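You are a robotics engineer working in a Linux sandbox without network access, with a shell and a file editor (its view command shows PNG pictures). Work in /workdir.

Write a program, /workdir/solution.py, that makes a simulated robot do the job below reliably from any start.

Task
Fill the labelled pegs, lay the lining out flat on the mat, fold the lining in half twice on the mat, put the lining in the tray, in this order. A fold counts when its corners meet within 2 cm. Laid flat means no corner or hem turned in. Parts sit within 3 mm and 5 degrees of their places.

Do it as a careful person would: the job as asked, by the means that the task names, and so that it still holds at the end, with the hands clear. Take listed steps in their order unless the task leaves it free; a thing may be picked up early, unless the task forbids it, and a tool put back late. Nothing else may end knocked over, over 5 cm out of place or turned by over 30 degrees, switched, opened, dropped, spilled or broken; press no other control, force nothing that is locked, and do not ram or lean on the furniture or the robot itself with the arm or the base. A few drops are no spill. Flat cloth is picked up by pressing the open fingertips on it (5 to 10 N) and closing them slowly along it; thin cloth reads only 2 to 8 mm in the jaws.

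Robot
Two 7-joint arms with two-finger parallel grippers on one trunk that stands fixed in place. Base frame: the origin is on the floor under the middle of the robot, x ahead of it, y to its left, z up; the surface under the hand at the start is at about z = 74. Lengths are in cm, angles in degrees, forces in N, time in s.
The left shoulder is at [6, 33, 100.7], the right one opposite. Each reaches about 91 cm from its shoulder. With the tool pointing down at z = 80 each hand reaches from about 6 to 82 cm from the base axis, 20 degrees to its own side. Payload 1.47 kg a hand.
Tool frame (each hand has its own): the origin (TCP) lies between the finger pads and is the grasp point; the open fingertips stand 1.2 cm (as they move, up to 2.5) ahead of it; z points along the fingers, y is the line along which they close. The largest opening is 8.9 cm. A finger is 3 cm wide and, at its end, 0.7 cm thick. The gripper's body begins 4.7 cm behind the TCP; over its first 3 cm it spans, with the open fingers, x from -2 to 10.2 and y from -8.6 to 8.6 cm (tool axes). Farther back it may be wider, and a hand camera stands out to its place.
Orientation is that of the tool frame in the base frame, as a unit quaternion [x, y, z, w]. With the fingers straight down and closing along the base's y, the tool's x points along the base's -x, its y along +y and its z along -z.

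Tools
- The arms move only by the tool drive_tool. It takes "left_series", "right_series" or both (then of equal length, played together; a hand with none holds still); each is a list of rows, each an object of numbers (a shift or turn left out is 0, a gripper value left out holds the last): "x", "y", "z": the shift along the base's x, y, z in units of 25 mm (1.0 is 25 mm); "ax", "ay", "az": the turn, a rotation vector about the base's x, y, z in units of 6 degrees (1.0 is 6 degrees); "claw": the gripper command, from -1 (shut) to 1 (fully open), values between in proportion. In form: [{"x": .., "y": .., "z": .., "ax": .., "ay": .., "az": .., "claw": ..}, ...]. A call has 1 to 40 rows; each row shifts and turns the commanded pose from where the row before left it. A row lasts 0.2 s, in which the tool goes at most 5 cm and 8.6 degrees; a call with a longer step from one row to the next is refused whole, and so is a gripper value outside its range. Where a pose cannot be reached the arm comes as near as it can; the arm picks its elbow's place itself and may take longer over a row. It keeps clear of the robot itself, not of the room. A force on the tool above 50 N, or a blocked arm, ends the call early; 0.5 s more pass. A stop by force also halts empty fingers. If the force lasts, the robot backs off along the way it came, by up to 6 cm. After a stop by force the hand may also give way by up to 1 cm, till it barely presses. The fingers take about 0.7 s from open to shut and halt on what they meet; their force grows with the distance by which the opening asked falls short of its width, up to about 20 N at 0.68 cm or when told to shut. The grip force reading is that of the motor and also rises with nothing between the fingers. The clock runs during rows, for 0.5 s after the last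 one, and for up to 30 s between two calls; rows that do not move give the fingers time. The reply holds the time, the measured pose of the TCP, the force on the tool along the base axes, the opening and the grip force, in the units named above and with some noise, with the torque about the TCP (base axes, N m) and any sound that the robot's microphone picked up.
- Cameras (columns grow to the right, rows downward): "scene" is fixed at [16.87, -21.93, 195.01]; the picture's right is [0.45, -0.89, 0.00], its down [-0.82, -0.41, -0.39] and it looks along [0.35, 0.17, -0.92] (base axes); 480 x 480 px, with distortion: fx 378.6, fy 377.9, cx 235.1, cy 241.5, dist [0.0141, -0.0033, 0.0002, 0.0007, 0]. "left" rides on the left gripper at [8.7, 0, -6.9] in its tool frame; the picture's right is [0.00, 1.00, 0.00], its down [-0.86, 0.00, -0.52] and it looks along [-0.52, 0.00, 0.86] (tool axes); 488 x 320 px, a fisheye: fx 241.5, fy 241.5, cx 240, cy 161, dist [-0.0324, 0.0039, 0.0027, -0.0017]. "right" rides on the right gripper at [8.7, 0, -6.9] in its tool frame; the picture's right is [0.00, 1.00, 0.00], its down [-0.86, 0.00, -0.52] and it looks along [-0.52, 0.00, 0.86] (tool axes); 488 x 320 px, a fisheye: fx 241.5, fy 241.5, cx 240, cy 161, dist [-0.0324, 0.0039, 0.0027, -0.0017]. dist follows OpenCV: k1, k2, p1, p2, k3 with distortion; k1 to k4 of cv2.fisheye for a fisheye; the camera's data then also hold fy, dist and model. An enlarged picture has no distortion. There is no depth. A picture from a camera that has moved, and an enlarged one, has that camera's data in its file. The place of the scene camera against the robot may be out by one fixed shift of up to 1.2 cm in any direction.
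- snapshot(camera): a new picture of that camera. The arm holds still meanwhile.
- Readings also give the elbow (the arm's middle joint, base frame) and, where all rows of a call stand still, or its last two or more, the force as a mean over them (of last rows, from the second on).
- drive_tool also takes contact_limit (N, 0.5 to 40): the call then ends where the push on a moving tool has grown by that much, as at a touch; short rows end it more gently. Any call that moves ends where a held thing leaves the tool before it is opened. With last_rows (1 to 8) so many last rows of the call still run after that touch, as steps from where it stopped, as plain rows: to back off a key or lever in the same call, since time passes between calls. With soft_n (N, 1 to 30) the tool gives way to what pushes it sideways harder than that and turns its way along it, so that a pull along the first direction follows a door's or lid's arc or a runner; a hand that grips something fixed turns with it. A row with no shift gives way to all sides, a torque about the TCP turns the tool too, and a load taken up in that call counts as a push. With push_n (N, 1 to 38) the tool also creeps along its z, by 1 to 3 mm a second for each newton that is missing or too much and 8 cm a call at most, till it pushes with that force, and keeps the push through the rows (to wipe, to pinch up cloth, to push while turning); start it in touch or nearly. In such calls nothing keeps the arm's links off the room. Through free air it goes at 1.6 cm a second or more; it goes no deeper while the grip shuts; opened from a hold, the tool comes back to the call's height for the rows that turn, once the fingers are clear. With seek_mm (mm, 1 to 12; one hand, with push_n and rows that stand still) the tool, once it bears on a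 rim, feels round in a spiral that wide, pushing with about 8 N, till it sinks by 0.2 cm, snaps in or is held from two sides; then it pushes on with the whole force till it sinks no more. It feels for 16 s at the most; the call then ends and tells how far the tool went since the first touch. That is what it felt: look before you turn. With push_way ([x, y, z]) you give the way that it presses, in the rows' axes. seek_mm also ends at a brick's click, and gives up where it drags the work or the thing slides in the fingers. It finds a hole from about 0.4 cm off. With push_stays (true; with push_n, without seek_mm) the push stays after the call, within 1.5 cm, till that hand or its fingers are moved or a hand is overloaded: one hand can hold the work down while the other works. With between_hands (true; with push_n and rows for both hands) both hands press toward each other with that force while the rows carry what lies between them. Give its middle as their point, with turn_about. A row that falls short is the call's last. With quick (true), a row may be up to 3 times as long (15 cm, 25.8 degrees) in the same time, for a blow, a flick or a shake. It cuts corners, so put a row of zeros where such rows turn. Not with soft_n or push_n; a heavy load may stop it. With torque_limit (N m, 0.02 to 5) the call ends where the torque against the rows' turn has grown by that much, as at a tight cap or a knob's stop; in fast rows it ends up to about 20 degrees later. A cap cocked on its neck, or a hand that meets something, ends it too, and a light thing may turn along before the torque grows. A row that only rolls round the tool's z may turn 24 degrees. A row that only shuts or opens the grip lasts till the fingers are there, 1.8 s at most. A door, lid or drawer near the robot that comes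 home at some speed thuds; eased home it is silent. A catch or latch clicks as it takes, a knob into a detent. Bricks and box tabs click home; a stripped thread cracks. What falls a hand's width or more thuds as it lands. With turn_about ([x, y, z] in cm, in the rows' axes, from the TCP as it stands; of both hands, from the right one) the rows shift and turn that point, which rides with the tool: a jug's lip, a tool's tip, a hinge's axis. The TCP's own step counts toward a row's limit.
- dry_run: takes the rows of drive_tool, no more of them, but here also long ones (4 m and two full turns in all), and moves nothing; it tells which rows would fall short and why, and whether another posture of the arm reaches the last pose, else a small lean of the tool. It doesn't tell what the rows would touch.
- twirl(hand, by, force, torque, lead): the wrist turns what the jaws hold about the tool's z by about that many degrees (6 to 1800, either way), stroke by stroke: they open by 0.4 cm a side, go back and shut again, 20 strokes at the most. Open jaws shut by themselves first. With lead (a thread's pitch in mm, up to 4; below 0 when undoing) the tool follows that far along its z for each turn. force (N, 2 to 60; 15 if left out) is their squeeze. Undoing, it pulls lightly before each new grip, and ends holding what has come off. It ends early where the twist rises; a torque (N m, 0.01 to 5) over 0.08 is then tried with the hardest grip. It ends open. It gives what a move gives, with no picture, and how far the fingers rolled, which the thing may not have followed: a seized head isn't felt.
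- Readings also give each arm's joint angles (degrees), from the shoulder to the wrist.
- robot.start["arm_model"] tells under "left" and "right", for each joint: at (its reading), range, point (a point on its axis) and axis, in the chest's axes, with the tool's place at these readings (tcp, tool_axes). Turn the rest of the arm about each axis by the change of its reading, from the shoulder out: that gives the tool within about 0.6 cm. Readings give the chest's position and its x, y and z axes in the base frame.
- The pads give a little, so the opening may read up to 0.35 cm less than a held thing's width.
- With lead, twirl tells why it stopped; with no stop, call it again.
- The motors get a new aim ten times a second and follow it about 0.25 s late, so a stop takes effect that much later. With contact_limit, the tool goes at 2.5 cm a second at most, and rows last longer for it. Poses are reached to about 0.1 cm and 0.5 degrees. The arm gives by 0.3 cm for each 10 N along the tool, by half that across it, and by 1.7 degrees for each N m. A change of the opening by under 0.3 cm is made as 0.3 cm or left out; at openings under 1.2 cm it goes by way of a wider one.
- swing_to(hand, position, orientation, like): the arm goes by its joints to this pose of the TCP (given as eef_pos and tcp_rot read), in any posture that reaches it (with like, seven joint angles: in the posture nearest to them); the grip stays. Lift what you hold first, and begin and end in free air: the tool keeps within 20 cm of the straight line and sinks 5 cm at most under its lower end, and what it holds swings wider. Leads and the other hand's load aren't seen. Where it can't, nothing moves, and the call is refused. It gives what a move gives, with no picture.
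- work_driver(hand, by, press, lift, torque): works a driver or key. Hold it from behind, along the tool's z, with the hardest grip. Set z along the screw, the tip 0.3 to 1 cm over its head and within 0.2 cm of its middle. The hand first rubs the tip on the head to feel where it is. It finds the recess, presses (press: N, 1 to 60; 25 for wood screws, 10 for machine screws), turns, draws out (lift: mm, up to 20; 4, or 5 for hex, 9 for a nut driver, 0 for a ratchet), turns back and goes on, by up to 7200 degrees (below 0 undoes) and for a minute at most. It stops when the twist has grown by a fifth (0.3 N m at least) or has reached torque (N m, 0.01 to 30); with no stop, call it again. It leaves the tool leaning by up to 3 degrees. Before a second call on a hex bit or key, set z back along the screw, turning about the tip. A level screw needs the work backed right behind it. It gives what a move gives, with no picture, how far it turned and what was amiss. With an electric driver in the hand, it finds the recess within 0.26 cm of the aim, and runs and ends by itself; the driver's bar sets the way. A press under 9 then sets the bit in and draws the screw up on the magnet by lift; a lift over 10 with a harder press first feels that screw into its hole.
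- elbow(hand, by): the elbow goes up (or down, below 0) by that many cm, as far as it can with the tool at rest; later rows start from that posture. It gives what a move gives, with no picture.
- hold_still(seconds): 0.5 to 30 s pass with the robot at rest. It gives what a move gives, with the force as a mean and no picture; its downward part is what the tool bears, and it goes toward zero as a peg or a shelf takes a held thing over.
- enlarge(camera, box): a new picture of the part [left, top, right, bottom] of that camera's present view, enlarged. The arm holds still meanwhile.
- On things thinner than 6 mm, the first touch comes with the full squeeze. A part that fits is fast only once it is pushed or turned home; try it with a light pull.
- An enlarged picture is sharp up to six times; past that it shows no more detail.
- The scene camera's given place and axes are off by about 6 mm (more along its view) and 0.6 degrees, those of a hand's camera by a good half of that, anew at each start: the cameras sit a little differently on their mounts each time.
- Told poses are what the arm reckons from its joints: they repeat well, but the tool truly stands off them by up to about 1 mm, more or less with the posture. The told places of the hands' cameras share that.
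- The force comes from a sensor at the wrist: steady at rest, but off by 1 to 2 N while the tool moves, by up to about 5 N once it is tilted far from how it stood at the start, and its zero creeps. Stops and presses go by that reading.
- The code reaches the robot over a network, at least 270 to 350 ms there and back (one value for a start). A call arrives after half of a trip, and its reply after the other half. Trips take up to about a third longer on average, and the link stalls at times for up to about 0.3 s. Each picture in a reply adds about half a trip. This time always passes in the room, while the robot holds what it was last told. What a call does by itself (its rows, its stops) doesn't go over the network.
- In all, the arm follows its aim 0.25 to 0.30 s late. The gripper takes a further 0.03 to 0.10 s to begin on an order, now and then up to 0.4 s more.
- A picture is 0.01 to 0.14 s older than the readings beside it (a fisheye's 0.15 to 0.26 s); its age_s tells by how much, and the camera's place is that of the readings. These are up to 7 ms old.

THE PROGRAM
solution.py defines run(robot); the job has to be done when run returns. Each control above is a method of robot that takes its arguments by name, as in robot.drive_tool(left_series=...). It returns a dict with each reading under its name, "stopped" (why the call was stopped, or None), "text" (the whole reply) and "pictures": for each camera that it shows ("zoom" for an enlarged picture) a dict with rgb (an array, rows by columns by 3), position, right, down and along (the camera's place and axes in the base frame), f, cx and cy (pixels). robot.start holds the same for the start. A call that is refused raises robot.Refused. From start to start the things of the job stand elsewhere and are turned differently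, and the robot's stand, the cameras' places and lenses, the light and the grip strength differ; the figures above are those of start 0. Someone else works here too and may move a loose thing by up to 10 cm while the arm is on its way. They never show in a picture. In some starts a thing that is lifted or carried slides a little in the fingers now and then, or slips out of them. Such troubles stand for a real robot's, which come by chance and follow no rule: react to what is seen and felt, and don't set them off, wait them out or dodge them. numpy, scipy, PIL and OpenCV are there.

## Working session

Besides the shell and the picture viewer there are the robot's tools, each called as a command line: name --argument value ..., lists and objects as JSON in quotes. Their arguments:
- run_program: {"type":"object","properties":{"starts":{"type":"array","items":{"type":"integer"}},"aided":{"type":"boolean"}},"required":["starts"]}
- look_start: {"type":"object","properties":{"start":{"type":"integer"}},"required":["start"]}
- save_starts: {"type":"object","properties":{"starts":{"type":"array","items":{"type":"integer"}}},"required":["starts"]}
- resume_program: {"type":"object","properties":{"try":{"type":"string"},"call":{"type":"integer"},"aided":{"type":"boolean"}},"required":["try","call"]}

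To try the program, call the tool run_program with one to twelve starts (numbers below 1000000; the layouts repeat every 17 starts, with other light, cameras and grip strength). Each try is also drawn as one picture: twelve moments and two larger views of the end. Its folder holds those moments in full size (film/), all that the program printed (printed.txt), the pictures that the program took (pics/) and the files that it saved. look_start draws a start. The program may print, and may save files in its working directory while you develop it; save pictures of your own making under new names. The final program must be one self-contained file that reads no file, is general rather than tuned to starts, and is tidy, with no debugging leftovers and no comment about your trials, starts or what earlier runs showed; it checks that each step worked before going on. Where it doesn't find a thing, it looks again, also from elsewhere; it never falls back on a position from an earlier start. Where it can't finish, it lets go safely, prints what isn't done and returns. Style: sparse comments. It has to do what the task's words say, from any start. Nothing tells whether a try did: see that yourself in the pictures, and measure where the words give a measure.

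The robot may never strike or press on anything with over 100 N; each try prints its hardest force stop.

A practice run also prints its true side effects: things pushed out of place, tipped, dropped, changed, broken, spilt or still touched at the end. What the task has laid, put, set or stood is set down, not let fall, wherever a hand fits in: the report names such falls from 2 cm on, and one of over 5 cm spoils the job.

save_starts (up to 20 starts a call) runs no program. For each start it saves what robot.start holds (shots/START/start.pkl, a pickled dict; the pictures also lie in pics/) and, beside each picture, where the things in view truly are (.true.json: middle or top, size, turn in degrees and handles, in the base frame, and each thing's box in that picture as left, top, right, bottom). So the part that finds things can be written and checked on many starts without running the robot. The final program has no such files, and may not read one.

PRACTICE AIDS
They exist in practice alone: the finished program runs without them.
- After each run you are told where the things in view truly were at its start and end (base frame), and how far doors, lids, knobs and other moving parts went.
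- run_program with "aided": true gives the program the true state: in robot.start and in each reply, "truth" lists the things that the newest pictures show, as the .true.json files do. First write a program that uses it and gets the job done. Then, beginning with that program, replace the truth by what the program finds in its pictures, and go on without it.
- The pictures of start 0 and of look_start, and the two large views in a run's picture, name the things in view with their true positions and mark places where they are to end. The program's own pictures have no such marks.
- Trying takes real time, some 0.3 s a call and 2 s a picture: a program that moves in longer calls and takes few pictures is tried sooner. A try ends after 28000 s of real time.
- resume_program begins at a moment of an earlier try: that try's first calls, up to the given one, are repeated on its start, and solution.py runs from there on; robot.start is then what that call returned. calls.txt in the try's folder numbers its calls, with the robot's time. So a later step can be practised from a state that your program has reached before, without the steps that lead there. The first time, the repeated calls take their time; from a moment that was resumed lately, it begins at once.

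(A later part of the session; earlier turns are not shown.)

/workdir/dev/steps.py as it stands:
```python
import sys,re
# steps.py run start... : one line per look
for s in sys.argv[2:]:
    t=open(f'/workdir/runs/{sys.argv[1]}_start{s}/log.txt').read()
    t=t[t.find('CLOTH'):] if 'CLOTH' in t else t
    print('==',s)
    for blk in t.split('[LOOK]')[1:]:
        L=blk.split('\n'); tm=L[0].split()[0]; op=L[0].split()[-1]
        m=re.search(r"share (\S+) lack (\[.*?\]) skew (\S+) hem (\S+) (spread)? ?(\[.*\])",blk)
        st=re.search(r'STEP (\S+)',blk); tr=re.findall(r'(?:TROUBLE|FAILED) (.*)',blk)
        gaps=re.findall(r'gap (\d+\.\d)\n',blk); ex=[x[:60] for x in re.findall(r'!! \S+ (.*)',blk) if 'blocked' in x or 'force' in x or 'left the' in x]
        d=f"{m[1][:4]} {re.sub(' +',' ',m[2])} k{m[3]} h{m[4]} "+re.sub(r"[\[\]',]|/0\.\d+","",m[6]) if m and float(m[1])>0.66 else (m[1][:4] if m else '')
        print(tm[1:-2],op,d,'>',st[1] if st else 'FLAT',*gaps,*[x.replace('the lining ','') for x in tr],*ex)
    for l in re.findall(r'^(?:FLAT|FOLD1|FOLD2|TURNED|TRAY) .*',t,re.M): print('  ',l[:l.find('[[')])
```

run_program --starts '[79,80,81,82,83,84,85,86,87,88,89,90]' --aided true

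```text
start 79: the program ran to its end; ended at 452 s after 264 calls; force stops 0; side effects: none; picture: runs/076_start79/film.png
truly, at the start (base frame, cm): spool of red thread middle [38.5, 25.6, 75.6], turned 101.0 degrees; roll of teal binding middle [29.8, 31.9, 75.8], turned -87.0 degrees; roll of black webbing middle [26.8, 21.8, 76.0], turned -31.0 degrees; lining middle [50.6, 23.7, 75.8], its own corners [[46.6, 25.4, 74.1], [41.3, 15.2, 75.6], [58.1, 24.6, 74.1], [51.8, 36.4, 74.1]], 23% lying open; mat top [54.5, -8.0, 74.0], turned -90.0 degrees; tray top [37.7, -42.0, 74.5], turned -90.0 degrees; trimmings board middle [30.3, 23.5, 74.4], turned -87.0 degrees
truly, at the end (base frame, cm): spool of red thread middle [52.8, -33.7, 79.3], turned -93.0 degrees; roll of teal binding middle [40.0, -33.1, 75.5], turned -80.0 degrees; roll of black webbing middle [52.7, -50.1, 78.0], turned -36.0 degrees; lining middle [50.6, 23.7, 75.8], its own corners [[46.6, 25.4, 74.1], [41.3, 15.2, 75.6], [58.1, 24.6, 74.1], [51.8, 36.4, 74.1]], 23% lying open; mat top [54.5, -8.0, 74.0], turned -90.0 degrees; tray top [37.7, -42.0, 74.5], turned -90.0 degrees; tray middle [41.5, -42.0, 76.5], turned -90.0 degrees; trimmings board middle [30.3, 23.5, 74.4], turned -87.0 degrees; leaflet middle [74.3, -18.7, 87.3], turned -76.0 degrees
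Stopped: not on the pegs: roll of binding
Not done: fill the pegs; lay the lining flat; fold it twice; put it in the tray
447

start 80: the program ran to its end; ended at 1693 s after 623 calls; force stops 0; side effects: none; picture: runs/076_start80/film.png
truly, at the start (base frame, cm): spool of red thread middle [29.5, 4.7, 75.6], turned 2.0 degrees; roll of teal binding middle [33.7, 29.9, 75.8], turned -101.0 degrees; roll of black webbing middle [30.6, 21.0, 76.0], turned 17.0 degrees; lining middle [49.4, 23.9, 76.2], its own corners [[45.4, 28.2, 74.1], [41.6, 17.0, 75.8], [57.6, 23.8, 74.1], [54.3, 35.5, 74.1]], 22% lying open; mat top [54.5, -8.0, 74.0], turned -90.0 degrees; tray top [37.7, -42.0, 74.5], turned -90.0 degrees; trimmings board middle [32.1, 21.5, 74.4], turned -101.0 degrees; tray middle [41.5, -42.0, 76.5], turned -90.0 degrees
truly, at the end (base frame, cm): spool of red thread middle [52.8, -33.6, 79.3], turned -57.0 degrees; roll of teal binding middle [52.9, -41.8, 77.8], turned -101.0 degrees; roll of black webbing middle [53.0, -49.9, 78.0], turned 16.0 degrees; lining middle [37.9, -41.0, 74.9], its own corners [[30.3, -50.4, 75.8], [30.7, -50.5, 74.6], [30.9, -50.7, 75.2], [30.4, -50.8, 75.8]], 26% lying open; mat top [54.5, -8.0, 74.0], turned -90.0 degrees; tray top [37.8, -41.9, 74.5], turned -90.0 degrees; tray middle [41.6, -41.9, 76.5], turned -90.0 degrees; trimmings board middle [31.9, 21.3, 74.4], turned -101.0 degrees; leaflet middle [73.7, -18.8, 87.3], turned -101.0 degrees
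2676

start 81: the program ran to its end; ended at 2735 s after 1001 calls; force stops 0; side effects: none; picture: runs/076_start81/film.png
truly, at the start (base frame, cm): spool of red thread middle [30.3, 9.3, 75.7], turned -4.0 degrees; roll of teal binding middle [31.9, 38.2, 75.7], turned -138.0 degrees; roll of black webbing middle [27.0, 24.3, 76.0], turned -170.0 degrees; lining middle [56.9, 23.5, 75.8], its own corners [[55.5, 29.2, 74.1], [47.8, 17.0, 76.1], [66.9, 22.4, 74.1], [59.2, 37.2, 74.1]], 27% lying open; mat top [54.5, -8.0, 74.0], turned -90.0 degrees; tray top [37.7, -42.0, 74.5], turned -90.0 degrees; trimmings board middle [30.0, 25.5, 74.4], turned -90.0 degrees; leaflet middle [76.9, -13.8, 87.3], turned -102.0 degrees; tray middle [41.5, -42.0, 76.5], turned -90.0 degrees
truly, at the end (base frame, cm): spool of red thread middle [52.8, -33.9, 79.3], turned 57.0 degrees; roll of teal binding middle [52.8, -42.1, 77.8], turned -143.0 degrees; roll of black webbing middle [52.8, -50.2, 78.0], turned -170.0 degrees; lining middle [38.2, -6.1, 74.0], its own corners [[58.5, -21.7, 74.5], [19.4, -21.2, 74.6], [20.2, 9.6, 70.8], [56.6, 9.0, 76.1]], 93% lying open; mat top [54.5, -8.0, 74.0], turned -90.0 degrees; tray top [37.7, -42.0, 74.5], turned -90.0 degrees; tray middle [41.5, -42.0, 76.5], turned -90.0 degrees; trimmings board middle [29.6, 25.0, 74.4], turned -92.0 degrees; leaflet middle [76.9, -13.8, 87.3], turned -102.0 degrees
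LATE
4491

start 82: the program ran to its end; ended at 2744 s after 1009 calls; force stops 0; side effects: none; picture: runs/076_start82/film.png
truly, at the start (base frame, cm): spool of red thread middle [30.0, 19.1, 75.7], turned -6.0 degrees; roll of teal binding middle [26.8, 44.1, 75.8], turned 109.0 degrees; roll of black webbing middle [34.5, 32.9, 75.8], turned 172.0 degrees; lining middle [52.2, 35.7, 75.8], its own corners [[50.3, 40.8, 74.1], [42.7, 30.3, 75.5], [60.5, 33.6, 74.1], [58.0, 48.4, 74.1]], 23% lying open; mat top [54.5, 2.0, 74.0], turned -90.0 degrees; tray top [37.7, -32.0, 74.5], turned -90.0 degrees; trimmings board middle [29.9, 35.2, 74.4], turned -96.0 degrees; leaflet middle [70.0, -6.6, 87.3], turned -87.0 degrees
truly, at the end (base frame, cm): spool of red thread middle [52.8, -24.0, 79.3], turned -154.0 degrees; roll of teal binding middle [52.8, -32.0, 77.8], turned 110.0 degrees; roll of black webbing middle [52.8, -40.2, 78.0], turned 175.0 degrees; lining middle [37.3, 5.5, 73.9], its own corners [[56.7, -10.4, 74.3], [20.3, -8.8, 72.7], [21.2, 21.4, 69.7], [55.2, 20.0, 75.4]], 91% lying open; mat top [54.5, 2.0, 74.0], turned -90.0 degrees; tray top [37.7, -32.0, 74.5], turned -90.0 degrees; tray middle [41.5, -32.0, 76.5], turned -90.0 degrees; trimmings board middle [29.5, 35.2, 74.4], turned -96.0 degrees; teal cord lock barrel middle [56.0, -64.5, 76.4], turned -90.0 degrees; red cord lock barrel middle [62.0, -64.5, 76.4], turned -90.0 degrees; barrel block middle [62.0, -64.5, 74.6], turned -90.0 degrees; black cord lock barrel middle [68.0, -64.5, 76.4], turned -90.0 degrees; leaflet middle [70.0, -6.6, 87.3], turned -87.0 degrees
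Stopped: the lining does not lie flat
Not done: lay the lining flat; fold it twice; put it in the tray
4077

start 83: the program ran to its end; ended at 2034 s after 782 calls; force stops 0; side effects: none; picture: runs/076_start83/film.png
truly, at the start (base frame, cm): spool of red thread middle [31.8, 16.4, 77.3], turned 153.0 degrees; roll of teal binding middle [29.7, 35.9, 75.7], turned -109.0 degrees; roll of black webbing middle [29.2, 23.2, 76.0], turned -95.0 degrees; lining middle [48.3, 18.8, 75.9], its own corners [[44.6, 21.3, 74.1], [40.0, 11.5, 75.3], [57.7, 19.6, 74.1], [51.0, 32.7, 74.1]], 29% lying open; mat top [54.5, -8.0, 74.0], turned -90.0 degrees; tray top [37.7, -42.0, 74.5], turned -90.0 degrees; trimmings board middle [29.2, 23.6, 74.4], turned -95.0 degrees; leaflet middle [70.0, -8.8, 87.3], turned -84.0 degrees
truly, at the end (base frame, cm): spool of red thread middle [52.3, -33.3, 79.3], turned 125.0 degrees; roll of teal binding middle [52.4, -41.4, 77.8], turned -84.0 degrees; roll of black webbing middle [52.5, -49.6, 78.0], turned -90.0 degrees; lining middle [37.2, -41.6, 74.9], its own corners [[29.6, -50.8, 75.1], [30.0, -50.7, 74.6], [29.8, -51.4, 74.7], [30.0, -51.5, 75.1]], 26% lying open; mat top [54.5, -8.0, 74.0], turned -90.0 degrees; tray top [37.3, -41.6, 74.5], turned -90.0 degrees; tray middle [41.2, -41.6, 76.5], turned -90.0 degrees; trimmings board middle [28.9, 23.7, 74.4], turned -95.0 degrees; leaflet middle [70.0, -8.8, 87.3], turned -84.0 degrees
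2992

start 84: the program ran to its end; ended at 1346 s after 518 calls; force stops 1, the hardest at 50 N; side effects: none; picture: runs/076_start84/film.png
truly, at the start (base frame, cm): spool of red thread middle [30.9, 14.9, 75.6], turned -179.0 degrees; roll of teal binding middle [31.2, 43.5, 75.8], turned 135.0 degrees; roll of black webbing middle [29.5, 31.3, 76.0], turned -88.0 degrees; lining middle [49.6, 28.8, 76.0], its own corners [[47.3, 34.5, 74.1], [41.3, 23.6, 76.3], [60.6, 25.6, 74.1], [57.5, 40.7, 74.1]], 24% lying open; mat top [54.5, -3.0, 74.0], turned -90.0 degrees; tray top [37.7, -37.0, 74.5], turned -90.0 degrees; trimmings board middle [29.5, 31.7, 74.4], turned -88.0 degrees; leaflet middle [75.5, -12.8, 87.3], turned -86.0 degrees; tray middle [41.5, -37.0, 76.5], turned -90.0 degrees
truly, at the end (base frame, cm): spool of red thread middle [52.3, -28.6, 79.3], turned -122.0 degrees; roll of teal binding middle [52.3, -36.8, 77.8], turned 125.0 degrees; roll of black webbing middle [52.4, -44.9, 78.0], turned -86.0 degrees; lining middle [36.6, -36.3, 74.9], its own corners [[28.4, -45.3, 75.5], [29.2, -45.6, 74.6], [29.1, -45.6, 74.7], [28.9, -45.8, 74.8]], 26% lying open; mat top [54.5, -3.0, 74.0], turned -90.0 degrees; tray top [37.2, -36.9, 74.5], turned -90.0 degrees; tray middle [41.1, -36.8, 76.5], turned -90.0 degrees; trimmings board middle [29.6, 31.5, 74.4], turned -89.0 degrees; teal cord lock barrel middle [56.0, -69.5, 76.4], turned -90.0 degrees; leaflet middle [75.5, -12.8, 87.3], turned -86.0 degrees; red cord lock barrel middle [62.0, -69.5, 76.4], turned -90.0 degrees; barrel block middle [62.0, -69.5, 74.6], turned -90.0 degrees
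1872

start 85: the program ran to its end; ended at 897 s after 350 calls; force stops 0; side effects: none; picture: runs/076_start85/film.png
truly, at the start (base frame, cm): spool of red thread middle [36.8, 11.4, 75.6], turned 52.0 degrees; roll of teal binding middle [26.4, 38.6, 75.5], turned -125.0 degrees; roll of black webbing middle [32.6, 28.5, 76.0], turned 158.0 degrees; lining middle [57.3, 28.3, 76.0], its own corners [[54.2, 32.3, 74.1], [47.8, 23.9, 75.5], [66.3, 27.6, 74.1], [61.6, 40.4, 74.1]], 24% lying open; mat top [54.5, -8.0, 74.0], turned -90.0 degrees; tray top [37.7, -42.0, 74.5], turned -90.0 degrees; trimmings board middle [30.0, 25.5, 74.4], turned -90.0 degrees; leaflet middle [74.5, -19.9, 87.3], turned -85.0 degrees; tray middle [41.5, -42.0, 76.5], turned -90.0 degrees
truly, at the end (base frame, cm): spool of red thread middle [52.6, -33.5, 79.3], turned 179.0 degrees; roll of teal binding middle [52.7, -41.6, 77.8], turned -127.0 degrees; roll of black webbing middle [52.7, -49.8, 78.0], turned 158.0 degrees; lining middle [36.9, -42.3, 74.8], its own corners [[28.9, -51.4, 74.6], [29.4, -51.6, 75.1], [29.6, -52.3, 74.8], [29.9, -52.2, 74.6]], 27% lying open; mat top [54.5, -8.0, 74.0], turned -90.0 degrees; tray top [37.6, -41.7, 74.5], turned -90.0 degrees; tray middle [41.4, -41.7, 76.5], turned -90.0 degrees; trimmings board middle [30.2, 25.8, 74.4], turned -90.0 degrees; leaflet middle [74.5, -19.9, 87.3], turned -85.0 degrees
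1319

start 86: the program ran to its end; ended at 941 s after 360 calls; force stops 0; side effects: none; picture: runs/076_start86/film.png
truly, at the start (base frame, cm): spool of red thread middle [27.6, 8.7, 75.6], turned -1.0 degrees; roll of teal binding middle [34.1, 38.4, 75.5], turned -111.0 degrees; roll of black webbing middle [33.4, 24.6, 76.0], turned -105.0 degrees; lining middle [55.8, 19.5, 75.9], its own corners [[51.1, 24.7, 74.1], [47.3, 11.3, 76.0], [65.6, 21.2, 74.1], [57.8, 33.4, 74.1]], 25% lying open; mat top [54.5, -8.0, 74.0], turned -90.0 degrees; tray top [37.7, -42.0, 74.5], turned -90.0 degrees; trimmings board middle [30.0, 25.5, 74.4], turned -90.0 degrees; leaflet middle [73.4, -6.7, 87.3], turned -97.0 degrees
truly, at the end (base frame, cm): spool of red thread middle [52.6, -33.8, 79.3], turned 120.0 degrees; roll of teal binding middle [52.7, -41.9, 77.8], turned -115.0 degrees; roll of black webbing middle [52.7, -50.1, 78.0], turned -110.0 degrees; lining middle [37.2, -41.6, 74.9], its own corners [[29.5, -50.8, 74.6], [29.9, -51.4, 75.1], [29.6, -51.4, 74.9], [29.6, -51.1, 74.7]], 26% lying open; mat top [54.5, -8.0, 74.0], turned -90.0 degrees; tray top [37.6, -42.0, 74.5], turned -90.0 degrees; tray middle [41.4, -42.0, 76.5], turned -90.0 degrees; trimmings board middle [30.0, 25.9, 74.4], turned -90.0 degrees
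1273

start 87: the program ran to its end; ended at 2761 s after 1015 calls; force stops 0; side effects: none; picture: runs/076_start87/film.png
truly, at the start (base frame, cm): spool of red thread middle [24.6, 10.0, 75.6], turned 156.0 degrees; roll of teal binding middle [26.1, 38.2, 75.6], turned -152.0 degrees; roll of black webbing middle [26.6, 25.4, 76.0], turned -176.0 degrees; lining middle [59.5, 25.7, 76.0], its own corners [[56.2, 33.2, 74.1], [50.1, 19.7, 75.5], [70.0, 24.0, 74.1], [59.2, 37.8, 74.1]], 28% lying open; mat top [54.5, -8.0, 74.0], turned -90.0 degrees; tray top [37.7, -42.0, 74.5], turned -90.0 degrees; trimmings board middle [30.1, 26.3, 74.4], turned -91.0 degrees; leaflet middle [71.2, -19.8, 87.3], turned -86.0 degrees
truly, at the end (base frame, cm): spool of red thread middle [52.3, -34.2, 79.3], turned 1.0 degrees; roll of teal binding middle [52.4, -42.3, 77.8], turned -152.0 degrees; roll of black webbing middle [52.5, -50.5, 78.0], turned -167.0 degrees; lining middle [39.5, -6.4, 74.4], its own corners [[24.6, -24.5, 77.2], [23.8, 10.3, 74.4], [53.3, 13.5, 74.6], [52.6, -14.1, 75.7]], 80% lying open; mat top [54.5, -8.0, 74.0], turned -90.0 degrees; tray top [37.3, -42.5, 74.5], turned -90.0 degrees; tray middle [41.2, -42.5, 76.5], turned -90.0 degrees; trimmings board middle [29.7, 26.4, 74.4], turned -93.0 degrees; leaflet middle [71.5, -19.9, 87.3], turned -86.0 degrees
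LATE
3641

start 88: the program ran to its end; ended at 771 s after 320 calls; force stops 0; side effects: none; picture: runs/076_start88/film.png
truly, at the start (base frame, cm): spool of red thread middle [31.9, 15.8, 77.3], turned -26.0 degrees; roll of teal binding middle [30.7, 33.3, 75.8], turned 163.0 degrees; roll of black webbing middle [32.5, 22.4, 76.0], turned -97.0 degrees; lining middle [49.7, 19.2, 76.0], its own corners [[46.0, 21.7, 74.1], [41.8, 11.9, 75.5], [58.5, 20.6, 74.1], [52.6, 33.5, 74.1]], 28% lying open; mat top [54.5, -8.0, 74.0], turned -90.0 degrees; tray top [37.7, -42.0, 74.5], turned -90.0 degrees; trimmings board middle [30.6, 25.6, 74.4], turned -102.0 degrees; leaflet middle [77.5, -13.3, 87.3], turned -72.0 degrees; tray middle [41.5, -42.0, 76.5], turned -90.0 degrees
truly, at the end (base frame, cm): spool of red thread middle [52.8, -33.4, 79.3], turned -26.0 degrees; roll of teal binding middle [52.9, -41.6, 77.8], turned 162.0 degrees; roll of black webbing middle [53.0, -49.8, 78.0], turned -97.0 degrees; lining middle [37.6, -40.9, 74.9], its own corners [[30.2, -50.9, 74.9], [30.2, -50.4, 74.7], [29.9, -49.9, 74.6], [30.2, -50.8, 75.4]], 26% lying open; mat top [54.5, -8.0, 74.0], turned -90.0 degrees; tray top [37.8, -41.8, 74.5], turned -90.0 degrees; tray middle [41.7, -41.7, 76.5], turned -90.0 degrees; trimmings board middle [30.0, 25.4, 74.4], turned -103.0 degrees; leaflet middle [77.5, -13.3, 87.3], turned -72.0 degrees
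1039

start 89: the program ran to its end; ended at 778 s after 295 calls; force stops 0; side effects: none; picture: runs/076_start89/film.png
truly, at the start (base frame, cm): spool of red thread middle [26.7, 31.0, 77.3], turned 154.0 degrees; roll of teal binding middle [32.2, 24.8, 75.8], turned 177.0 degrees; roll of black webbing middle [34.9, 35.3, 75.8], turned -101.0 degrees; lining middle [48.8, 28.2, 76.0], its own corners [[46.3, 34.2, 74.1], [39.2, 22.3, 75.5], [59.5, 27.5, 74.1], [50.2, 40.6, 74.1]], 27% lying open; mat top [54.5, 2.0, 74.0], turned -90.0 degrees; tray top [37.7, -32.0, 74.5], turned -90.0 degrees; trimmings board middle [30.0, 35.5, 74.4], turned -90.0 degrees; leaflet middle [75.9, -5.5, 87.3], turned -78.0 degrees; tray middle [41.5, -32.0, 76.5], turned -90.0 degrees
truly, at the end (base frame, cm): spool of red thread middle [52.6, -23.3, 79.3], turned 155.0 degrees; roll of teal binding middle [52.7, -31.5, 77.8], turned 178.0 degrees; roll of black webbing middle [52.8, -39.6, 78.0], turned -95.0 degrees; lining middle [36.8, -31.4, 74.9], its own corners [[29.3, -41.2, 75.2], [29.3, -41.1, 74.7], [28.8, -40.8, 74.6], [29.6, -40.9, 75.3]], 26% lying open; mat top [54.5, 2.0, 74.0], turned -90.0 degrees; tray top [37.6, -31.6, 74.5], turned -90.0 degrees; tray middle [41.4, -31.6, 76.5], turned -90.0 degrees; trimmings board middle [29.8, 35.4, 74.4], turned -90.0 degrees; teal cord lock barrel middle [56.0, -64.5, 76.4], turned -90.0 degrees; red cord lock barrel middle [62.0, -64.5, 76.4], turned -90.0 degrees; barrel block middle [62.0, -64.5, 74.6], turned -90.0 degrees; black cord lock barrel middle [68.0, -64.5, 76.4], turned -90.0 degrees
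1194

start 90: the program ran to its end; ended at 791 s after 305 calls; force stops 0; side effects: none; picture: runs/076_start90/film.png
truly, at the start (base frame, cm): spool of red thread middle [33.0, 14.8, 77.3], turned -70.0 degrees; roll of teal binding middle [26.0, 13.3, 75.6], turned -110.0 degrees; roll of black webbing middle [27.3, 29.9, 76.0], turned -117.0 degrees; lining middle [52.3, 17.8, 76.0], its own corners [[47.2, 23.8, 74.1], [44.7, 9.4, 75.7], [61.7, 19.9, 74.1], [51.0, 29.6, 74.1]], 26% lying open; mat top [54.5, -8.0, 74.0], turned -90.0 degrees; tray top [37.7, -42.0, 74.5], turned -90.0 degrees; trimmings board middle [30.0, 25.5, 74.4], turned -90.0 degrees; leaflet middle [73.4, -17.4, 87.3], turned -74.0 degrees; tray middle [41.5, -42.0, 76.5], turned -90.0 degrees
truly, at the end (base frame, cm): spool of red thread middle [52.8, -33.5, 79.3], turned -69.0 degrees; roll of teal binding middle [52.9, -41.6, 77.8], turned -116.0 degrees; roll of black webbing middle [52.9, -49.8, 78.0], turned -116.0 degrees; lining middle [37.8, -41.6, 75.1], its own corners [[30.4, -51.7, 75.8], [31.2, -51.4, 74.7], [31.1, -51.2, 74.6], [31.0, -51.0, 76.8]], 26% lying open; mat top [54.5, -8.0, 74.0], turned -90.0 degrees; tray top [37.8, -41.7, 74.5], turned -90.0 degrees; trimmings board middle [30.1, 25.8, 74.4], turned -89.0 degrees; tray middle [41.6, -41.7, 76.5], turned -90.0 degrees; leaflet middle [73.4, -17.4, 87.3], turned -74.0 degrees
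1101
```

```bash
cd /workdir; for s in 80 81 82 83 84 85 86 87 88 89 90; do echo "== $s"; grep -E '^(FLAT|FOLD1|FOLD2|LAID|TRAY|ANEW|FAILED|WIDTHS|ROLLED)|faces|force' runs/076_start$s/log.txt | grep -v 'contact_limit\|grew' | sed -E 's/ top [0-9.]+ \[\[.*//; s/ l\[.*F\[[^]]*\]//; s/\[\[.*\]\] [0-9.]+$//' | cut -c1-120; done; echo; grep -E 'TROUBLE|part|!!' runs/076_start79/log.txt | cut -c1-160
```

```text
== 80
FLAT t 1380.2 gaps [39.1, 38.8, 32.1, 31.6, 49.8, 50.7] open 0.98
FOLD1 t 1407.0 gaps [37.9, 39.4, 0.4, 2.5, 39.3, 38.0] open 0.51
WIDTHS [16.54, 16.35, 16.66]
[faces] t1467.0 r2406 w0.35/9.5 
FOLD2 t 1480.5 gaps [2.7, 0.7, 0.2, 2.3, 0.7, 2.8] open 0.27
[faces] t1578.1 r2528 w0.67/17.8 
LAID t 1602.0 gaps [1.3, 0.6, 0.5, 0.7, 0.9, 1.2] open 0.27
TRAY t 1659.1 gaps [1.3, 0.8, 0.4, 0.7, 0.9, 1.3] open 0.26
== 81
FLAT t 663.0 gaps [39.4, 39.4, 32.7, 32.2, 50.8, 51.3] open 1.0
FOLD1 t 689.6 gaps [39.7, 39.4, 0.9, 0.9, 39.7, 39.4] open 0.5
WIDTHS [16.27, 16.49, 16.57]
ANEW the corners of the folded lining do not meet
FLAT t 1091.5 gaps [39.0, 38.6, 32.2, 31.8, 50.0, 50.6] open 0.97
FOLD1 t 1118.3 gaps [37.8, 39.2, 2.4, 3.8, 40.8, 36.1] open 0.51
WIDTHS [15.86, 16.13, 16.36]
ANEW the corners of the folded lining do not meet
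== 82
FAILED the lining does not lie flat
== 83
FLAT t 1701.7 gaps [39.3, 39.1, 32.3, 32.1, 50.8, 50.7] open 0.99
FOLD1 t 1733.2 gaps [39.5, 39.3, 0.4, 0.3, 39.6, 39.2] open 0.5
WIDTHS [16.61, 16.44, 16.53]
[faces] t1795.1 r2727 w0.33/8.4 
FOLD2 t 1808.6 gaps [0.4, 0.3, 0.4, 0.4, 0.3, 0.6] open 0.26
[faces] t1916.6 r2853 w0.84/7.1 
LAID t 1940.9 gaps [0.7, 0.5, 0.8, 0.7, 0.7, 1.0] open 0.26
TRAY t 2001.0 gaps [0.6, 0.5, 0.8, 0.7, 0.7, 0.9] open 0.26
== 84
   !! 481.8 stopped in row 6 (left hand): the force on the tool passed its limit at 50 N (the readings are from after th
FLAT t 1045.3 gaps [38.5, 38.9, 32.1, 32.3, 50.8, 49.9] open 0.99
FOLD1 t 1071.9 gaps [39.6, 38.9, 1.2, 0.6, 39.5, 39.0] open 0.5
WIDTHS [16.67, 16.5, 16.32]
[faces] t1127.0 r1652 w0.4/7.0 
FOLD2 t 1140.6 gaps [1.1, 0.4, 1.0, 0.4, 1.0, 0.8] open 0.26
[faces] t1237.9 r1753 w0.68/17.3 
LAID t 1262.3 gaps [1.2, 0.2, 1.0, 0.2, 1.1, 0.3] open 0.27
TRAY t 1312.8 gaps [1.2, 0.3, 1.0, 0.1, 1.1, 0.4] open 0.26
== 85
FLAT t 580.2 gaps [39.2, 39.5, 32.7, 32.8, 51.3, 51.1] open 1.0
FOLD1 t 606.0 gaps [39.6, 39.5, 0.7, 0.8, 39.8, 39.3] open 0.51
WIDTHS [16.44, 16.61, 16.82]
[faces] t670.1 r1018 w0.39/5.8 
FOLD2 t 684.0 gaps [0.5, 0.4, 0.5, 0.5, 0.6, 0.5] open 0.27
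[faces] t783.9 r1161 w0.62/15.2 
LAID t 807.9 gaps [0.8, 0.4, 1.4, 0.8, 1.1, 1.0] open 0.27
TRAY t 865.4 gaps [0.7, 0.4, 1.3, 0.8, 1.2, 0.9] open 0.27
== 86
FLAT t 627.9 gaps [39.4, 39.4, 32.5, 32.5, 50.9, 51.2] open 0.99
FOLD1 t 656.5 gaps [39.7, 39.7, 0.4, 0.7, 39.5, 39.9] open 0.5
WIDTHS [16.54, 16.51, 16.64]
[faces] t713.2 r997 w0.4/7.6 
FOLD2 t 727.0 gaps [1.2, 0.6, 0.5, 0.5, 0.9, 1.0] open 0.25
[faces] t826.2 r1125 w0.59/28.2 
LAID t 850.8 gaps [0.9, 0.4, 0.3, 0.4, 0.7, 0.6] open 0.25
TRAY t 907.0 gaps [0.9, 0.4, 0.3, 0.4, 0.7, 0.6] open 0.26
== 87
FLAT t 2071.4 gaps [38.8, 39.3, 31.8, 32.6, 50.8, 50.5] open 0.98
FOLD1 t 2099.6 gaps [39.0, 39.7, 0.4, 2.1, 40.1, 38.7] open 0.51
WIDTHS [16.58, 16.6, 16.39]
[faces] t2151.6 r2806 w0.27/28.0 
FOLD2 t 2165.3 gaps [0.5, 3.2, 1.6, 2.3, 2.2, 2.0] open 0.27
[faces] t2268.8 r2916 w1.24/26.5 
ROLLED t 2294.5 gaps [0.5, 4.0, 2.1, 2.2, 2.2, 2.6] open 0.26
[faces] t2327.0 r2977 w1.19/26.8 
ROLLED t 2350.9 gaps [0.5, 4.1, 2.2, 2.2, 2.2, 2.6] open 0.27
[faces] t2405.0 r3063 w1.19/27.3 
ROLLED t 2428.6 gaps [0.5, 4.1, 2.2, 2.2, 2.2, 2.7] open 0.26
ANEW the end of the folded lining cannot be taken
== 88
FLAT t 462.4 gaps [39.3, 39.7, 32.7, 32.2, 50.8, 51.5] open 1.0
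FOLD1 t 494.5 gaps [39.3, 39.9, 0.5, 0.3, 39.5, 39.7] open 0.53
WIDTHS [16.65, 16.45, 16.51]
[faces] t550.6 r736 w0.44/3.7 
FOLD2 t 564.0 gaps [0.9, 1.2, 0.6, 0.2, 0.7, 1.2] open 0.27
[faces] t661.3 r879 w0.65/28.0 
LAID t 685.1 gaps [0.5, 1.2, 0.5, 0.5, 1.0, 0.8] open 0.26
TRAY t 739.2 gaps [0.5, 1.2, 0.5, 0.6, 1.1, 0.8] open 0.26
== 89
FLAT t 475.9 gaps [39.2, 39.6, 32.5, 32.7, 51.3, 51.0] open 1.0
FOLD1 t 504.1 gaps [39.5, 39.7, 0.2, 0.4, 39.8, 39.4] open 0.53
WIDTHS [16.6, 16.42, 16.51]
[faces] t565.0 r912 w0.36/8.3 
FOLD2 t 578.8 gaps [0.5, 0.7, 0.3, 0.3, 0.5, 0.7] open 0.26
[faces] t679.3 r1059 w0.68/13.8 
LAID t 703.6 gaps [0.5, 1.1, 0.4, 0.6, 0.8, 0.7] open 0.26
TRAY t 750.8 gaps [0.5, 1.1, 0.4, 0.6, 0.9, 0.7] open 0.26
== 90
FLAT t 471.2 gaps [39.2, 39.4, 31.9, 32.5, 51.2, 50.4] open 0.98
FOLD1 t 502.5 gaps [39.5, 39.8, 0.3, 0.4, 39.8, 39.5] open 0.52
WIDTHS [16.73, 16.5, 16.62]
[faces] t562.7 r811 w0.39/6.9 
FOLD2 t 576.2 gaps [1.4, 2.2, 1.6, 0.4, 1.3, 2.2] open 0.27
[faces] t676.8 r948 w0.63/16.1 
LAID t 701.0 gaps [1.4, 2.2, 1.3, 0.3, 1.4, 2.1] open 0.26
TRAY t 758.9 gaps [1.4, 2.2, 1.4, 0.2, 1.5, 2.1] open 0.26

part black {'xy': array([26.8, 22.2]), 'axis': None} [26.8 22.2 77.2 32.6  0.   0. ]
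TROUBLE the roll of webbing slipped out
part black {'xy': array([44.7, -8.5]), 'axis': None} [44.7 -8.5 77.2  7.5  0.   0. ]
part teal {'xy': array([29.7, 32.2]), 'axis': None} [29.7 32.2 77.2 88.3  0.   0. ]
   !! 156.1 stopped in row 12 (right hand): the held thing left the tool; the commanded pose is now the measured one
TROUBLE the roll of binding slipped out
part teal {'xy': array([ 39.5, -32.7]), 'axis': None} [ 39.5 -32.7  77.2 -70.8   0.    0. ]
TROUBLE something is under the fingers
part teal {'xy': array([ 39.5, -32.7]), 'axis': None} [ 39.5 -32.7  77.2 -70.9   0.    0. ]
TROUBLE something is under the fingers
part teal {'xy': array([ 39.5, -32.7]), 'axis': None} [ 39.5 -32.7  77.2 -70.9   0.    0. ]
TROUBLE something is under the fingers
part teal {'xy': array([ 39.5, -32.7]), 'axis': None} [ 39.5 -32.7  77.2 -70.9   0.    0. ]
TROUBLE something is under the fingers
part teal {'xy': array([ 39.4, -32.7]), 'axis': None} [ 39.4 -32.7  77.2 -70.9   0.    0. ]
TROUBLE something is under the fingers
part teal {'xy': array([ 39.5, -32.7]), 'axis': None} [ 39.5 -32.7  77.2 -70.8   0.    0. ]
TROUBLE something is under the fingers
part teal {'xy': array([ 39.5, -32.7]), 'axis': None} [ 39.5 -32.7  77.2 -70.9   0.    0. ]
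TROUBLE something is under the fingers
part teal {'xy': array([ 39.4, -32.7]), 'axis': None} [ 39.4 -32.7  77.2 -71.    0.    0. ]
TROUBLE something is under the fingers
part teal {'xy': array([ 39.5, -32.7]), 'axis': None} [ 39.5 -32.7  77.2 -70.9   0.    0. ]
TROUBLE something is under the fingers
part red {'xy': array([38.8, 26. ]), 'axis': 10.124662399291992} [38.8 26.  77.  10.9 14.7  2.8]
```

```bash
cd /workdir; python3 dev/steps.py 076 82 | cut -c1-130
```

```text
== 82
223 0.23 0.25 > open 30.1 36.2
327 0.46 0.46 > open 42.6 20.5
429 0.55 0.57 > open 46.4 is not in the fingers stopped in row 2 (left hand): the held thing left the tool; 
517 0.42 0.39 > open 34.9 23.6
630 0.67 0.65 > widen
644 0.73 0.70 [-0.3 8. 1.4 9.5] k0.9 h3.5 -1.5/80 -0.8/86 -0.5/112 -1.1/78 > comb
693 0.92 0.88 [-3.6 7.2 -2.3 7.5] k3.1 h0.7 -0.9/99 -1.0/83 -0.1/100 +0.6/102 > turn
719 0.85 0.83 [ 0.4 7.3 -0.1 3.4] k3.7 h3.3 -0.6/88 +0.3/99 +0.5/88 -1.0/97 > stretch
737 0.97 0.93 [ 0.8 0.5 -0. 2. ] k-0.6 h0.9 -0.4/91 +0.2/91 +0.4/89 -1.0/96 > stretch
753 0.99 0.97 [1.1 0. 0. 0.5] k-0.1 h0.3 +0.1/94 +0.1/91 +0.4/89 -1.1/96 > stretch
768 0.98 0.97 [0.7 0.3 0. 0.1] k0.7 h0.3 +0.3/90 +0.1/91 +0.5/88 -1.1/96 > wipe
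795 0.99 0.96 [ 0.7 1. -0.5 0.6] k0.3 h0.5 +0.2/93 +0.1/93 +0.6/85 -1.3/93 > 3
821 0.99 0.97 [ 0.7 1. -0.4 0.6] k0.3 h0.5 +0.2/93 +0.1/93 +0.6/86 -0.9/91 > turn
850 0.92 0.88 [-3.7 7.9 -2.6 6.9] k2.0 h0.7 -1.0/80 +0.6/87 -1.2/88 +0.3/90 > turn
876 0.92 0.90 [0.6 3.4 0. 0.6] k1.4 h3.3 +0.6/84 -1.0/91 +0.1/93 +0.2/93 > stretch
892 0.98 0.97 [1.8 1.8 0. 0.8] k1.0 h0.1 +0.6/85 +0.8/92 +0.2/96 +0.1/93 > stretch
908 0.99 0.99 [0.1 0.2 0. 0.3] k-1.0 h0.3 +0.6/86 -1.0/86 +0.3/92 +0.1/95 > 1
938 0.99 0.98 [0.2 0.3 0. 0.4] k-1.0 h0.3 +0.6/86 -1.0/88 +0.4/91 +0.1/94 > comb
987 0.82 0.79 [6.6 0. 4.7 0.4] k1.6 h1.1 +0.5/88 -1.1/89 -0.9/85 +0.2/93 > stretch
1003 0.8 0.77 [ 5.6 -0.2 3.8 3.1] k-1.8 h1.5 +0.4/89 -1.6/81 -0.8/89 +0.2/85 > stretch
1020 0.91 0.90 [0.5 0. 0.9 3.1] k1.5 h2.2 +0.5/87 -1.2/95 +0.3/93 +0.2/86 > stretch
1037 0.98 0.96 [0. 0.4 0.2 1.1] k-0.6 h0.6 +0.5/86 -1.2/94 +0.2/93 +0.2/95 > 1
1069 0.99 0.96 [0. 0.6 0.8 1. ] k-0.7 h0.4 +0.5/86 -0.9/87 +0.3/93 +0.1/94 > turn
1099 0.87 0.84 [-3.3 12.2 -3.6 7.1] k4.2 h1.1 -1.8/71 +0.8/95 +0.1/90 +0.3/87 > turn
1125 0.78 0.76 [ 1.4 12.4 -0.2 0.8] k7.0 h4.2 -1.2/77 +0.2/95 +0.5/89 -1.0/88 > comb
1171 0.72 0.72 [8.5 4.2 6.6 0. ] k-0.7 h2.8 +0.3/91 -0.0/108 +0.1/103 -1.1/91 > stretch
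1187 0.78 0.76 [1.1 0. 5.1 2.6] k6.8 h3.7 -0.8/83 -0.0/119 -8.2/22 -1.1/92 > stretch
1203 0.95 0.94 [1. 0. 0.1 0.4] k0.8 h1.5 +0.7/86 -0.1/114 +0.4/86 -1.5/88 > stretch
1219 0.97 0.94 [ 1. 0.4 -0.4 0.9] k0.5 h1.2 +0.7/87 -0.1/116 +0.5/83 -1.4/90 > stretch
1234 0.97 0.94 [0.8 0.4 0. 0.4] k0.5 h1.3 +0.6/88 -0.1/120 +0.4/85 -1.5/89 > wipe
1263 0.98 0.94 [ 0.5 0.9 -0.5 0.5] k0.7 h0.8 +0.5/92 -0.1/127 +0.5/85 -1.4/91 > stretch
1278 0.99 0.95 [0.4 0.3 0. 0.2] k0.5 h0.7 +0.5/91 -0.0/125 +0.5/85 -1.5/90 > open
1307 0.21 0.21 > open 38.9
1388 0.66 0.64 > open 37.0 27.5
1487 0.8 0.79 [ 0.3 6.8 -1.4 7.2] k0.6 h2.1 -0.2/119 +0.6/94 -0.4/105 +0.4/86 > comb is not in the fingers
1522 0.78 0.77 [ 0.7 6.6 -1.2 6.9] k-0.5 h1.3 -0.2/111 -0.9/93 -0.0/115 +0.3/87 > turn
1544 0.78 0.76 [0.7 7. 0. 7.9] k-1.3 h2.7 +0.4/98 -0.1/113 +0.5/83 -1.7/94 > stretch
1563 0.69 0.73 [0. 4.3 4.5 9.1] k-2.3 h4.4 +0.7/87 -0.1/116 +0.6/82 -0.8/70 > stretch
1579 0.8 0.80 [0. 7.7 0.7 7.4] k-1.8 h2.0 +0.1/92 +0.4/99 +0.2/89 -1.6/83 > stretch
1595 0.81 0.82 [0. 6.8 0.2 7.3] k-1.6 h2.0 +0.3/87 +0.3/101 +0.5/89 -1.6/83 > comb
1639 0.82 0.85 [1. 1. 5.6 0. ] k-1.9 h2.2 +0.1/91 -0.2/124 +0.1/93 -1.3/88 > stretch
1661 0.84 0.85 [0. 1.4 4. 0.8] k4.2 h2.1 +0.7/82 -0.3/128 -3.9/43 -1.3/89 > stretch
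1678 0.95 0.92 [ 0.6 2.4 -0.1 0.8] k0.9 h1.3 +0.7/85 -0.3/126 +0.2/90 -1.5/88 > stretch
1695 0.95 0.94 [0.3 1.8 0. 0.4] k-0.6 h1.3 +0.7/85 -1.2/123 +0.6/90 -1.5/88 > stretch
1710 0.93 0.94 [ 0.8 -0. 0.4 0.2] k0.8 h1.6 +0.6/86 -0.2/142 +0.3/89 -1.5/88 > wipe
1738 0.98 0.95 [ 0.3 1. -0.2 0.3] k0.7 h0.7 +0.5/88 -1.8/99 +0.2/87 -1.4/91 > 1
1770 0.98 0.95 [ 0.2 1.1 -0.2 0.3] k0.8 h0.6 +0.6/87 -0.9/92 +0.2/87 -1.5/90 > 3
1795 1.0 0.97 [ 0.1 0.5 -0.1 0.4] k0.3 h0.4 +0.5/89 -0.8/95 +0.2/86 -0.8/89 > turn
1822 0.93 0.86 [-4.3 7.9 -2.4 7.3] k1.7 h1.1 -1.4/72 +0.3/89 -0.8/89 +0.2/90 > turn
1848 0.85 0.83 [ 1.8 5.4 -0. 0.6] k4.1 h4.1 +0.2/87 -1.1/89 +0.4/91 -1.6/97 > stretch
1864 0.96 0.93 [0.4 2.5 0. 0.5] k-0.6 h1.2 +0.2/89 -1.4/89 +0.3/96 -1.5/97 > stretch
1879 1.0 0.98 [0. 0.2 0.5 0.2] k-0.8 h0.3 +0.2/89 -1.4/89 +0.3/98 -1.5/98 > wipe stopped in row 19 (left hand): the arm was blocke
1915 0.99 0.98 [-0.2 1.1 -0.3 -0.1] k-0.1 h0.5 +0.2/89 -1.5/90 +0.4/95 -1.5/99 > 1
1947 0.96 0.96 [0.3 0.4 0. 0.7] k-2.2 h0.6 +0.1/91 -1.1/81 +0.4/95 -1.6/98 > 3
1971 0.97 0.96 [0.4 0.5 0. 0.7] k-2.4 h0.5 +0.1/91 -1.2/81 +0.4/95 -1.0/92 > stretch
1987 0.93 0.93 [0.1 0. 2.1 0.3] k1.4 h1.1 +0.2/87 -1.1/86 +0.4/86 -0.8/93 > stretch
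2003 0.99 0.98 [0. 0.1 1. 0.9] k1.2 h0.3 +0.2/88 -1.0/87 +0.3/90 +0.7/98 > turn
2032 0.9 0.87 [-4.2 8. -2.7 6.9] k1.9 h1.1 -0.8/84 +0.4/92 -1.0/92 +0.4/88 > turn
2058 0.84 0.81 [ 1.8 6.2 -0.2 0.4] k4.0 h4.2 +0.6/82 -1.2/91 +0.3/90 -1.0/89 > stretch
2074 0.95 0.92 [1.3 2.4 0. 0.4] k0.8 h1.2 +0.5/88 -0.8/94 +0.2/93 -1.0/90 > stretch
2090 1.0 0.98 [1. 1. 0. 0.4] k0.8 h0.4 +0.5/89 +0.7/96 +0.2/93 -1.0/89 > open
2123 0.2 0.20 > open 32.9
2211 0.47 0.50 > open 45.1 27.1
2319 0.65 0.68 [5. 4.1 6.3 0.5] k3.5 h3.1 +0.3/80 -0.7/117 -3.0/42 -2.8/57 > comb
2374 0.72 0.76 [2.5 1.5 7.1 2.6] k4.1 h3.2 +0.5/88 -0.1/128 -5.6/30 +0.7/82 > stretch
2390 0.8 0.84 [1.3 0. 2. 2.3] k-1.6 h2.6 +0.5/87 -2.0/98 -1.9/56 -1.0/72 > stretch
2405 0.88 0.85 [0. 1.1 2.3 2.6] k2.4 h3.1 +0.6/84 -0.5/110 -3.7/42 +0.6/79 > stretch
2421 0.92 0.89 [0. 0.8 0.5 2.1] k0.2 h3.0 +0.5/85 -1.4/90 -4.1/38 -0.9/78 > turn
2446 0.87 0.81 [-3.6 8.3 -3.2 7.9] k-1.4 h3.8 +0.4/87 -1.4/67 -1.1/74 -1.6/74 > turn
2472 0.79 0.78 [ 0.6 14.5 0. 0.1] k7.9 h4.2 +0.5/82 +0.6/88 +0.7/87 -1.5/87 > stretch
2496 0.94 0.92 [1.1 1.5 0. 0.4] k-0.3 h1.7 +0.5/82 -1.6/71 +0.5/89 -1.5/87 > stretch
2512 0.95 0.93 [0.6 1.5 0. 0.6] k-0.5 h1.3 +0.5/84 -1.8/74 +0.3/90 -1.4/89 > stretch
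2532 0.95 0.93 [ 0.6 3.1 -0.3 -0.1] k0.4 h1.0 +0.5/85 -1.7/75 +0.3/90 -1.5/88 > stretch
2548 0.93 0.90 [ 3.9 0.1 0.2 -0.1] k-0.5 h1.2 +0.4/85 -0.8/104 +0.3/89 -1.5/89 > wipe
2581 0.98 0.97 [ 0. 1.1 -0.6 0.1] k-0.4 h0.9 +0.3/89 -1.6/86 +0.4/86 -1.5/89 > 1
2621 0.98 0.97 [-0.1 1.1 -0.6 0.1] k-0.4 h0.8 +0.3/89 -1.1/85 +0.4/86 -1.5/88 > 3
2646 0.98 0.95 [ 0.1 1.4 -0.2 0.5] k-0.5 h0.8 +0.3/89 -1.0/85 +0.4/86 -0.9/91 > stretch
2662 0.96 0.93 [2.9 0.1 0. 0.1] k-0.2 h0.7 +0.3/89 -1.9/80 +0.4/86 -1.0/90 > stretch
2677 0.96 0.94 [0. 0.6 0.4 0.8] k1.2 h0.7 +0.5/84 -1.3/88 +0.3/87 -0.9/91 > stretch
2692 0.97 0.96 [-0. 0.9 -0.1 0.5] k0.2 h0.4 +0.5/85 -1.7/85 +0.4/88 -1.5/87 > turn does not lie flat
```

```bash
cd /workdir; python3 dev/steps.py 076 81 | cut -c1-112 | sed 's/  */ /g'
```

```text
== 81
238 0.27 0.30 > open 37.0
323 0.63 0.60 > open 41.9 27.1
427 0.91 0.91 [1.3 0.9 1.3 0. ] k-0.2 h1.3 +0.2/90 -2.5/96 -0.1/106 +0.4/89 > stretch
443 0.94 0.93 [0. 0.5 1.6 0. ] k1.1 h1.1 +0.3/88 -0.1/151 -0.1/108 +0.3/90 > stretch
458 0.96 0.95 [0.7 0.2 0.4 0. ] k-0.3 h0.7 +0.3/88 -0.1/118 -0.1/127 +0.2/88 > 1
489 0.98 0.96 [0.9 0.8 0.4 0. ] k0.4 h0.5 +0.3/89 +0.1/99 -0.1/127 +0.3/87 > 2
522 0.9 0.93 [1.7 0.1 0.3 1. ] k4.8 h1.0 +0.4/87 +0.1/99 -0.1/108 +0.3/88 > stretch
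538 0.83 0.80 [3.6 0.5 0. 5. ] k-7.8 h3.3 +0.4/87 -1.6/66 +0.4/96 +0.4/82 > turn
565 0.84 0.80 [-6.6 9.3 -4.7 11. ] k5.9 h4.1 -2.1/39 +0.4/97 +0.4/86 -0.2/119 > turn
600 0.87 0.85 [0. 3.9 3.5 0.5] k-5.8 h3.5 +0.2/94 +0.2/89 +0.2/91 -1.5/52 > stretch
616 1.0 0.96 [0. 0.8 0.3 0.5] k0.3 h0.5 +0.3/91 +0.3/88 +0.3/88 +0.2/88 > FLAT
713 0.5 0.49 > open
744 0.27 0.27 > open 46.1 32.2
848 0.79 0.80 [5.3 0.5 4.3 0. ] k0.3 h0.9 +0.2/93 -1.8/98 +0.1/85 -0.1/87 > comb
898 0.88 0.87 [3.7 0. 2.4 0.6] k1.5 h0.9 +0.1/92 -0.4/115 -0.6/81 +0.1/91 > stretch
914 1.0 0.95 [1.3 0.6 0. 0.7] k-0.1 h0.4 +0.1/92 -0.8/97 +0.1/87 +0.1/89 > stretch
930 0.99 0.97 [0.8 1.7 0. 0.3] k2.6 h0.2 +0.1/87 +0.7/98 +0.1/87 +0.1/90 > stretch
946 0.98 0.95 [0.3 0.8 0. 1.1] k-1.7 h0.8 +0.1/89 -0.8/88 +0.0/90 +0.2/84 > 1
975 0.98 0.95 [0.1 0.8 0. 1. ] k-1.9 h0.8 +0.2/88 +0.1/89 +0.1/91 +0.2/84 > FLAT
1138 0.51 0.48 > open
1169 0.28 0.28 > open 24.9 is not in the fingers stopped in row 2 (left hand): the held thing left the tool; 
1265 0.55 0.57 > open 36.6 23.8
1370 0.39 0.37 > open 43.1 32.8
1467 0.55 0.52 > open 40.9 is not in the fingers
1565 0.45 0.41 > open 41.5 26.4
1665 0.69 0.67 [9.5 0. 8. 1.9] k0.2 h1.5 -0.1/130 -1.9/67 -0.5/104 +0.4/86 > comb
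1712 0.58 0.56 > open 43.1 is not in the fingers stopped in row 2 (left hand): the held thing left the tool; 
1800 0.49 0.46 > open is not in the fingers stopped in row 6 (right hand): the held thing left the tool;
1866 0.25 0.26 > open 45.6 31.3
1974 0.46 0.43 > open 45.6 is not in the fingers
2075 0.5 0.46 > open 43.8 28.1
2175 0.65 0.67 [6.4 0.9 5.6 4.1] k3.8 h3.3 -0.9/83 -0.7/123 -0.5/77 -2.4/52 > comb
2223 0.67 0.69 [10.4 0.4 7. 0.6] k4.5 h1.6 -0.5/99 -1.2/97 -3.5/46 +0.8/90 > stretch
2239 0.73 0.76 [9.9 0.2 2.3 1.4] k-1.4 h1.3 +0.2/96 -1.2/96 +0.2/87 +0.7/81 > stretch
2255 0.79 0.82 [5.9 0.8 1.3 1. ] k7.8 h1.8 +0.4/81 +0.1/100 -0.6/76 +0.6/84 > stretch
2271 0.78 0.81 [7.2 0.3 1.1 1.6] k-0.2 h1.2 +0.1/91 +0.6/82 +0.2/91 +0.7/79 > turn
2299 0.75 0.68 [-3.7 11.9 -1.8 14.7] k1.5 h1.5 -1.9/66 -1.1/62 +0.4/86 +0.2/93 > turn
2325 0.83 0.85 [1.8 2.8 1. 1.3] k-2.0 h1.7 -1.1/68 +0.7/83 +0.2/92 -1.8/89 > stretch
2341 0.82 0.83 [1.6 2.1 2.1 0. ] k3.5 h2.1 -1.1/70 +0.4/87 +0.6/80 -1.8/89 > stretch
2361 0.9 0.90 [1.6 0. 1.2 0.3] k-1.0 h1.6 +0.7/78 +0.5/85 +0.2/90 -1.5/92 > stretch
2376 0.87 0.87 [2. 0. 1.6 0.2] k2.3 h1.7 -0.9/71 +0.5/88 +0.4/84 -1.3/94 > comb
2425 0.79 0.79 [4.7 0.1 6.7 0. ] k-2.0 h1.1 +0.1/93 -0.2/103 +0.2/92 -1.0/112 > stretch
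2442 0.91 0.91 [0. 0.6 1.3 0.7] k3.6 h1.6 +0.2/83 +0.4/94 -0.7/77 -0.9/119 > stretch
2457 1.0 0.97 [0.2 0.5 0. 0.4] k0.3 h0.4 +0.1/87 +0.5/91 +0.2/89 -1.2/111 > wipe
2485 0.99 0.97 [0. 0.7 0. 0.4] k0.7 h0.4 +0.1/88 +0.5/90 +0.2/89 -1.4/107 > 3
2513 1.0 0.97 [0.2 0.9 0. 0.3] k0.5 h0.4 +0.0/89 +0.5/91 +0.2/89 -0.9/91 > turn
2540 0.92 0.86 [-4.7 8.3 -2.6 7.5] k1.6 h1.3 -0.8/77 +0.1/90 -1.1/90 +0.2/90 > turn
2570 0.87 0.84 [1.4 5.5 0. 0. ] k3.1 h3.2 +0.4/84 -1.2/92 +0.0/91 -0.9/90 > stretch
2586 0.97 0.94 [0.6 1.4 0. 0. ] k0.8 h0.9 +0.2/89 -1.1/89 +0.1/91 -1.0/90 > stretch
2600 1.0 0.98 [0.3 0.2 0. 0.1] k-0.1 h0.3 +0.1/92 -1.2/88 +0.1/92 -1.0/90 > wipe
2626 0.99 0.97 [0.3 0.3 0. 0.5] k-0.0 h0.4 +0.0/93 -1.3/89 +0.1/89 -0.9/91 > 1
2662 0.99 0.97 [0.1 0.3 0. 0.4] k-0.2 h0.3 +0.1/94 -1.1/88 +0.0/90 -0.9/91 > 3
2690 0.99 0.99 [0. 0.1 0.6 0.6] k0.7 h0.3 +0.1/93 -1.1/88 +0.1/90 +0.6/90 > turn
 FLAT t 663.0 gaps [39.4, 39.4, 32.7, 32.2, 50.8, 51.3] open 1.0 top 74.7 
 FOLD1 t 689.6 gaps [39.7, 39.4, 0.9, 0.9, 39.7, 39.4] open 0.5 top 75.7 
 FLAT t 1091.5 gaps [39.0, 38.6, 32.2, 31.8, 50.0, 50.6] open 0.97 top 75.5 
 FOLD1 t 1118.3 gaps [37.8, 39.2, 2.4, 3.8, 40.8, 36.1] open 0.51 top 77.2 
```

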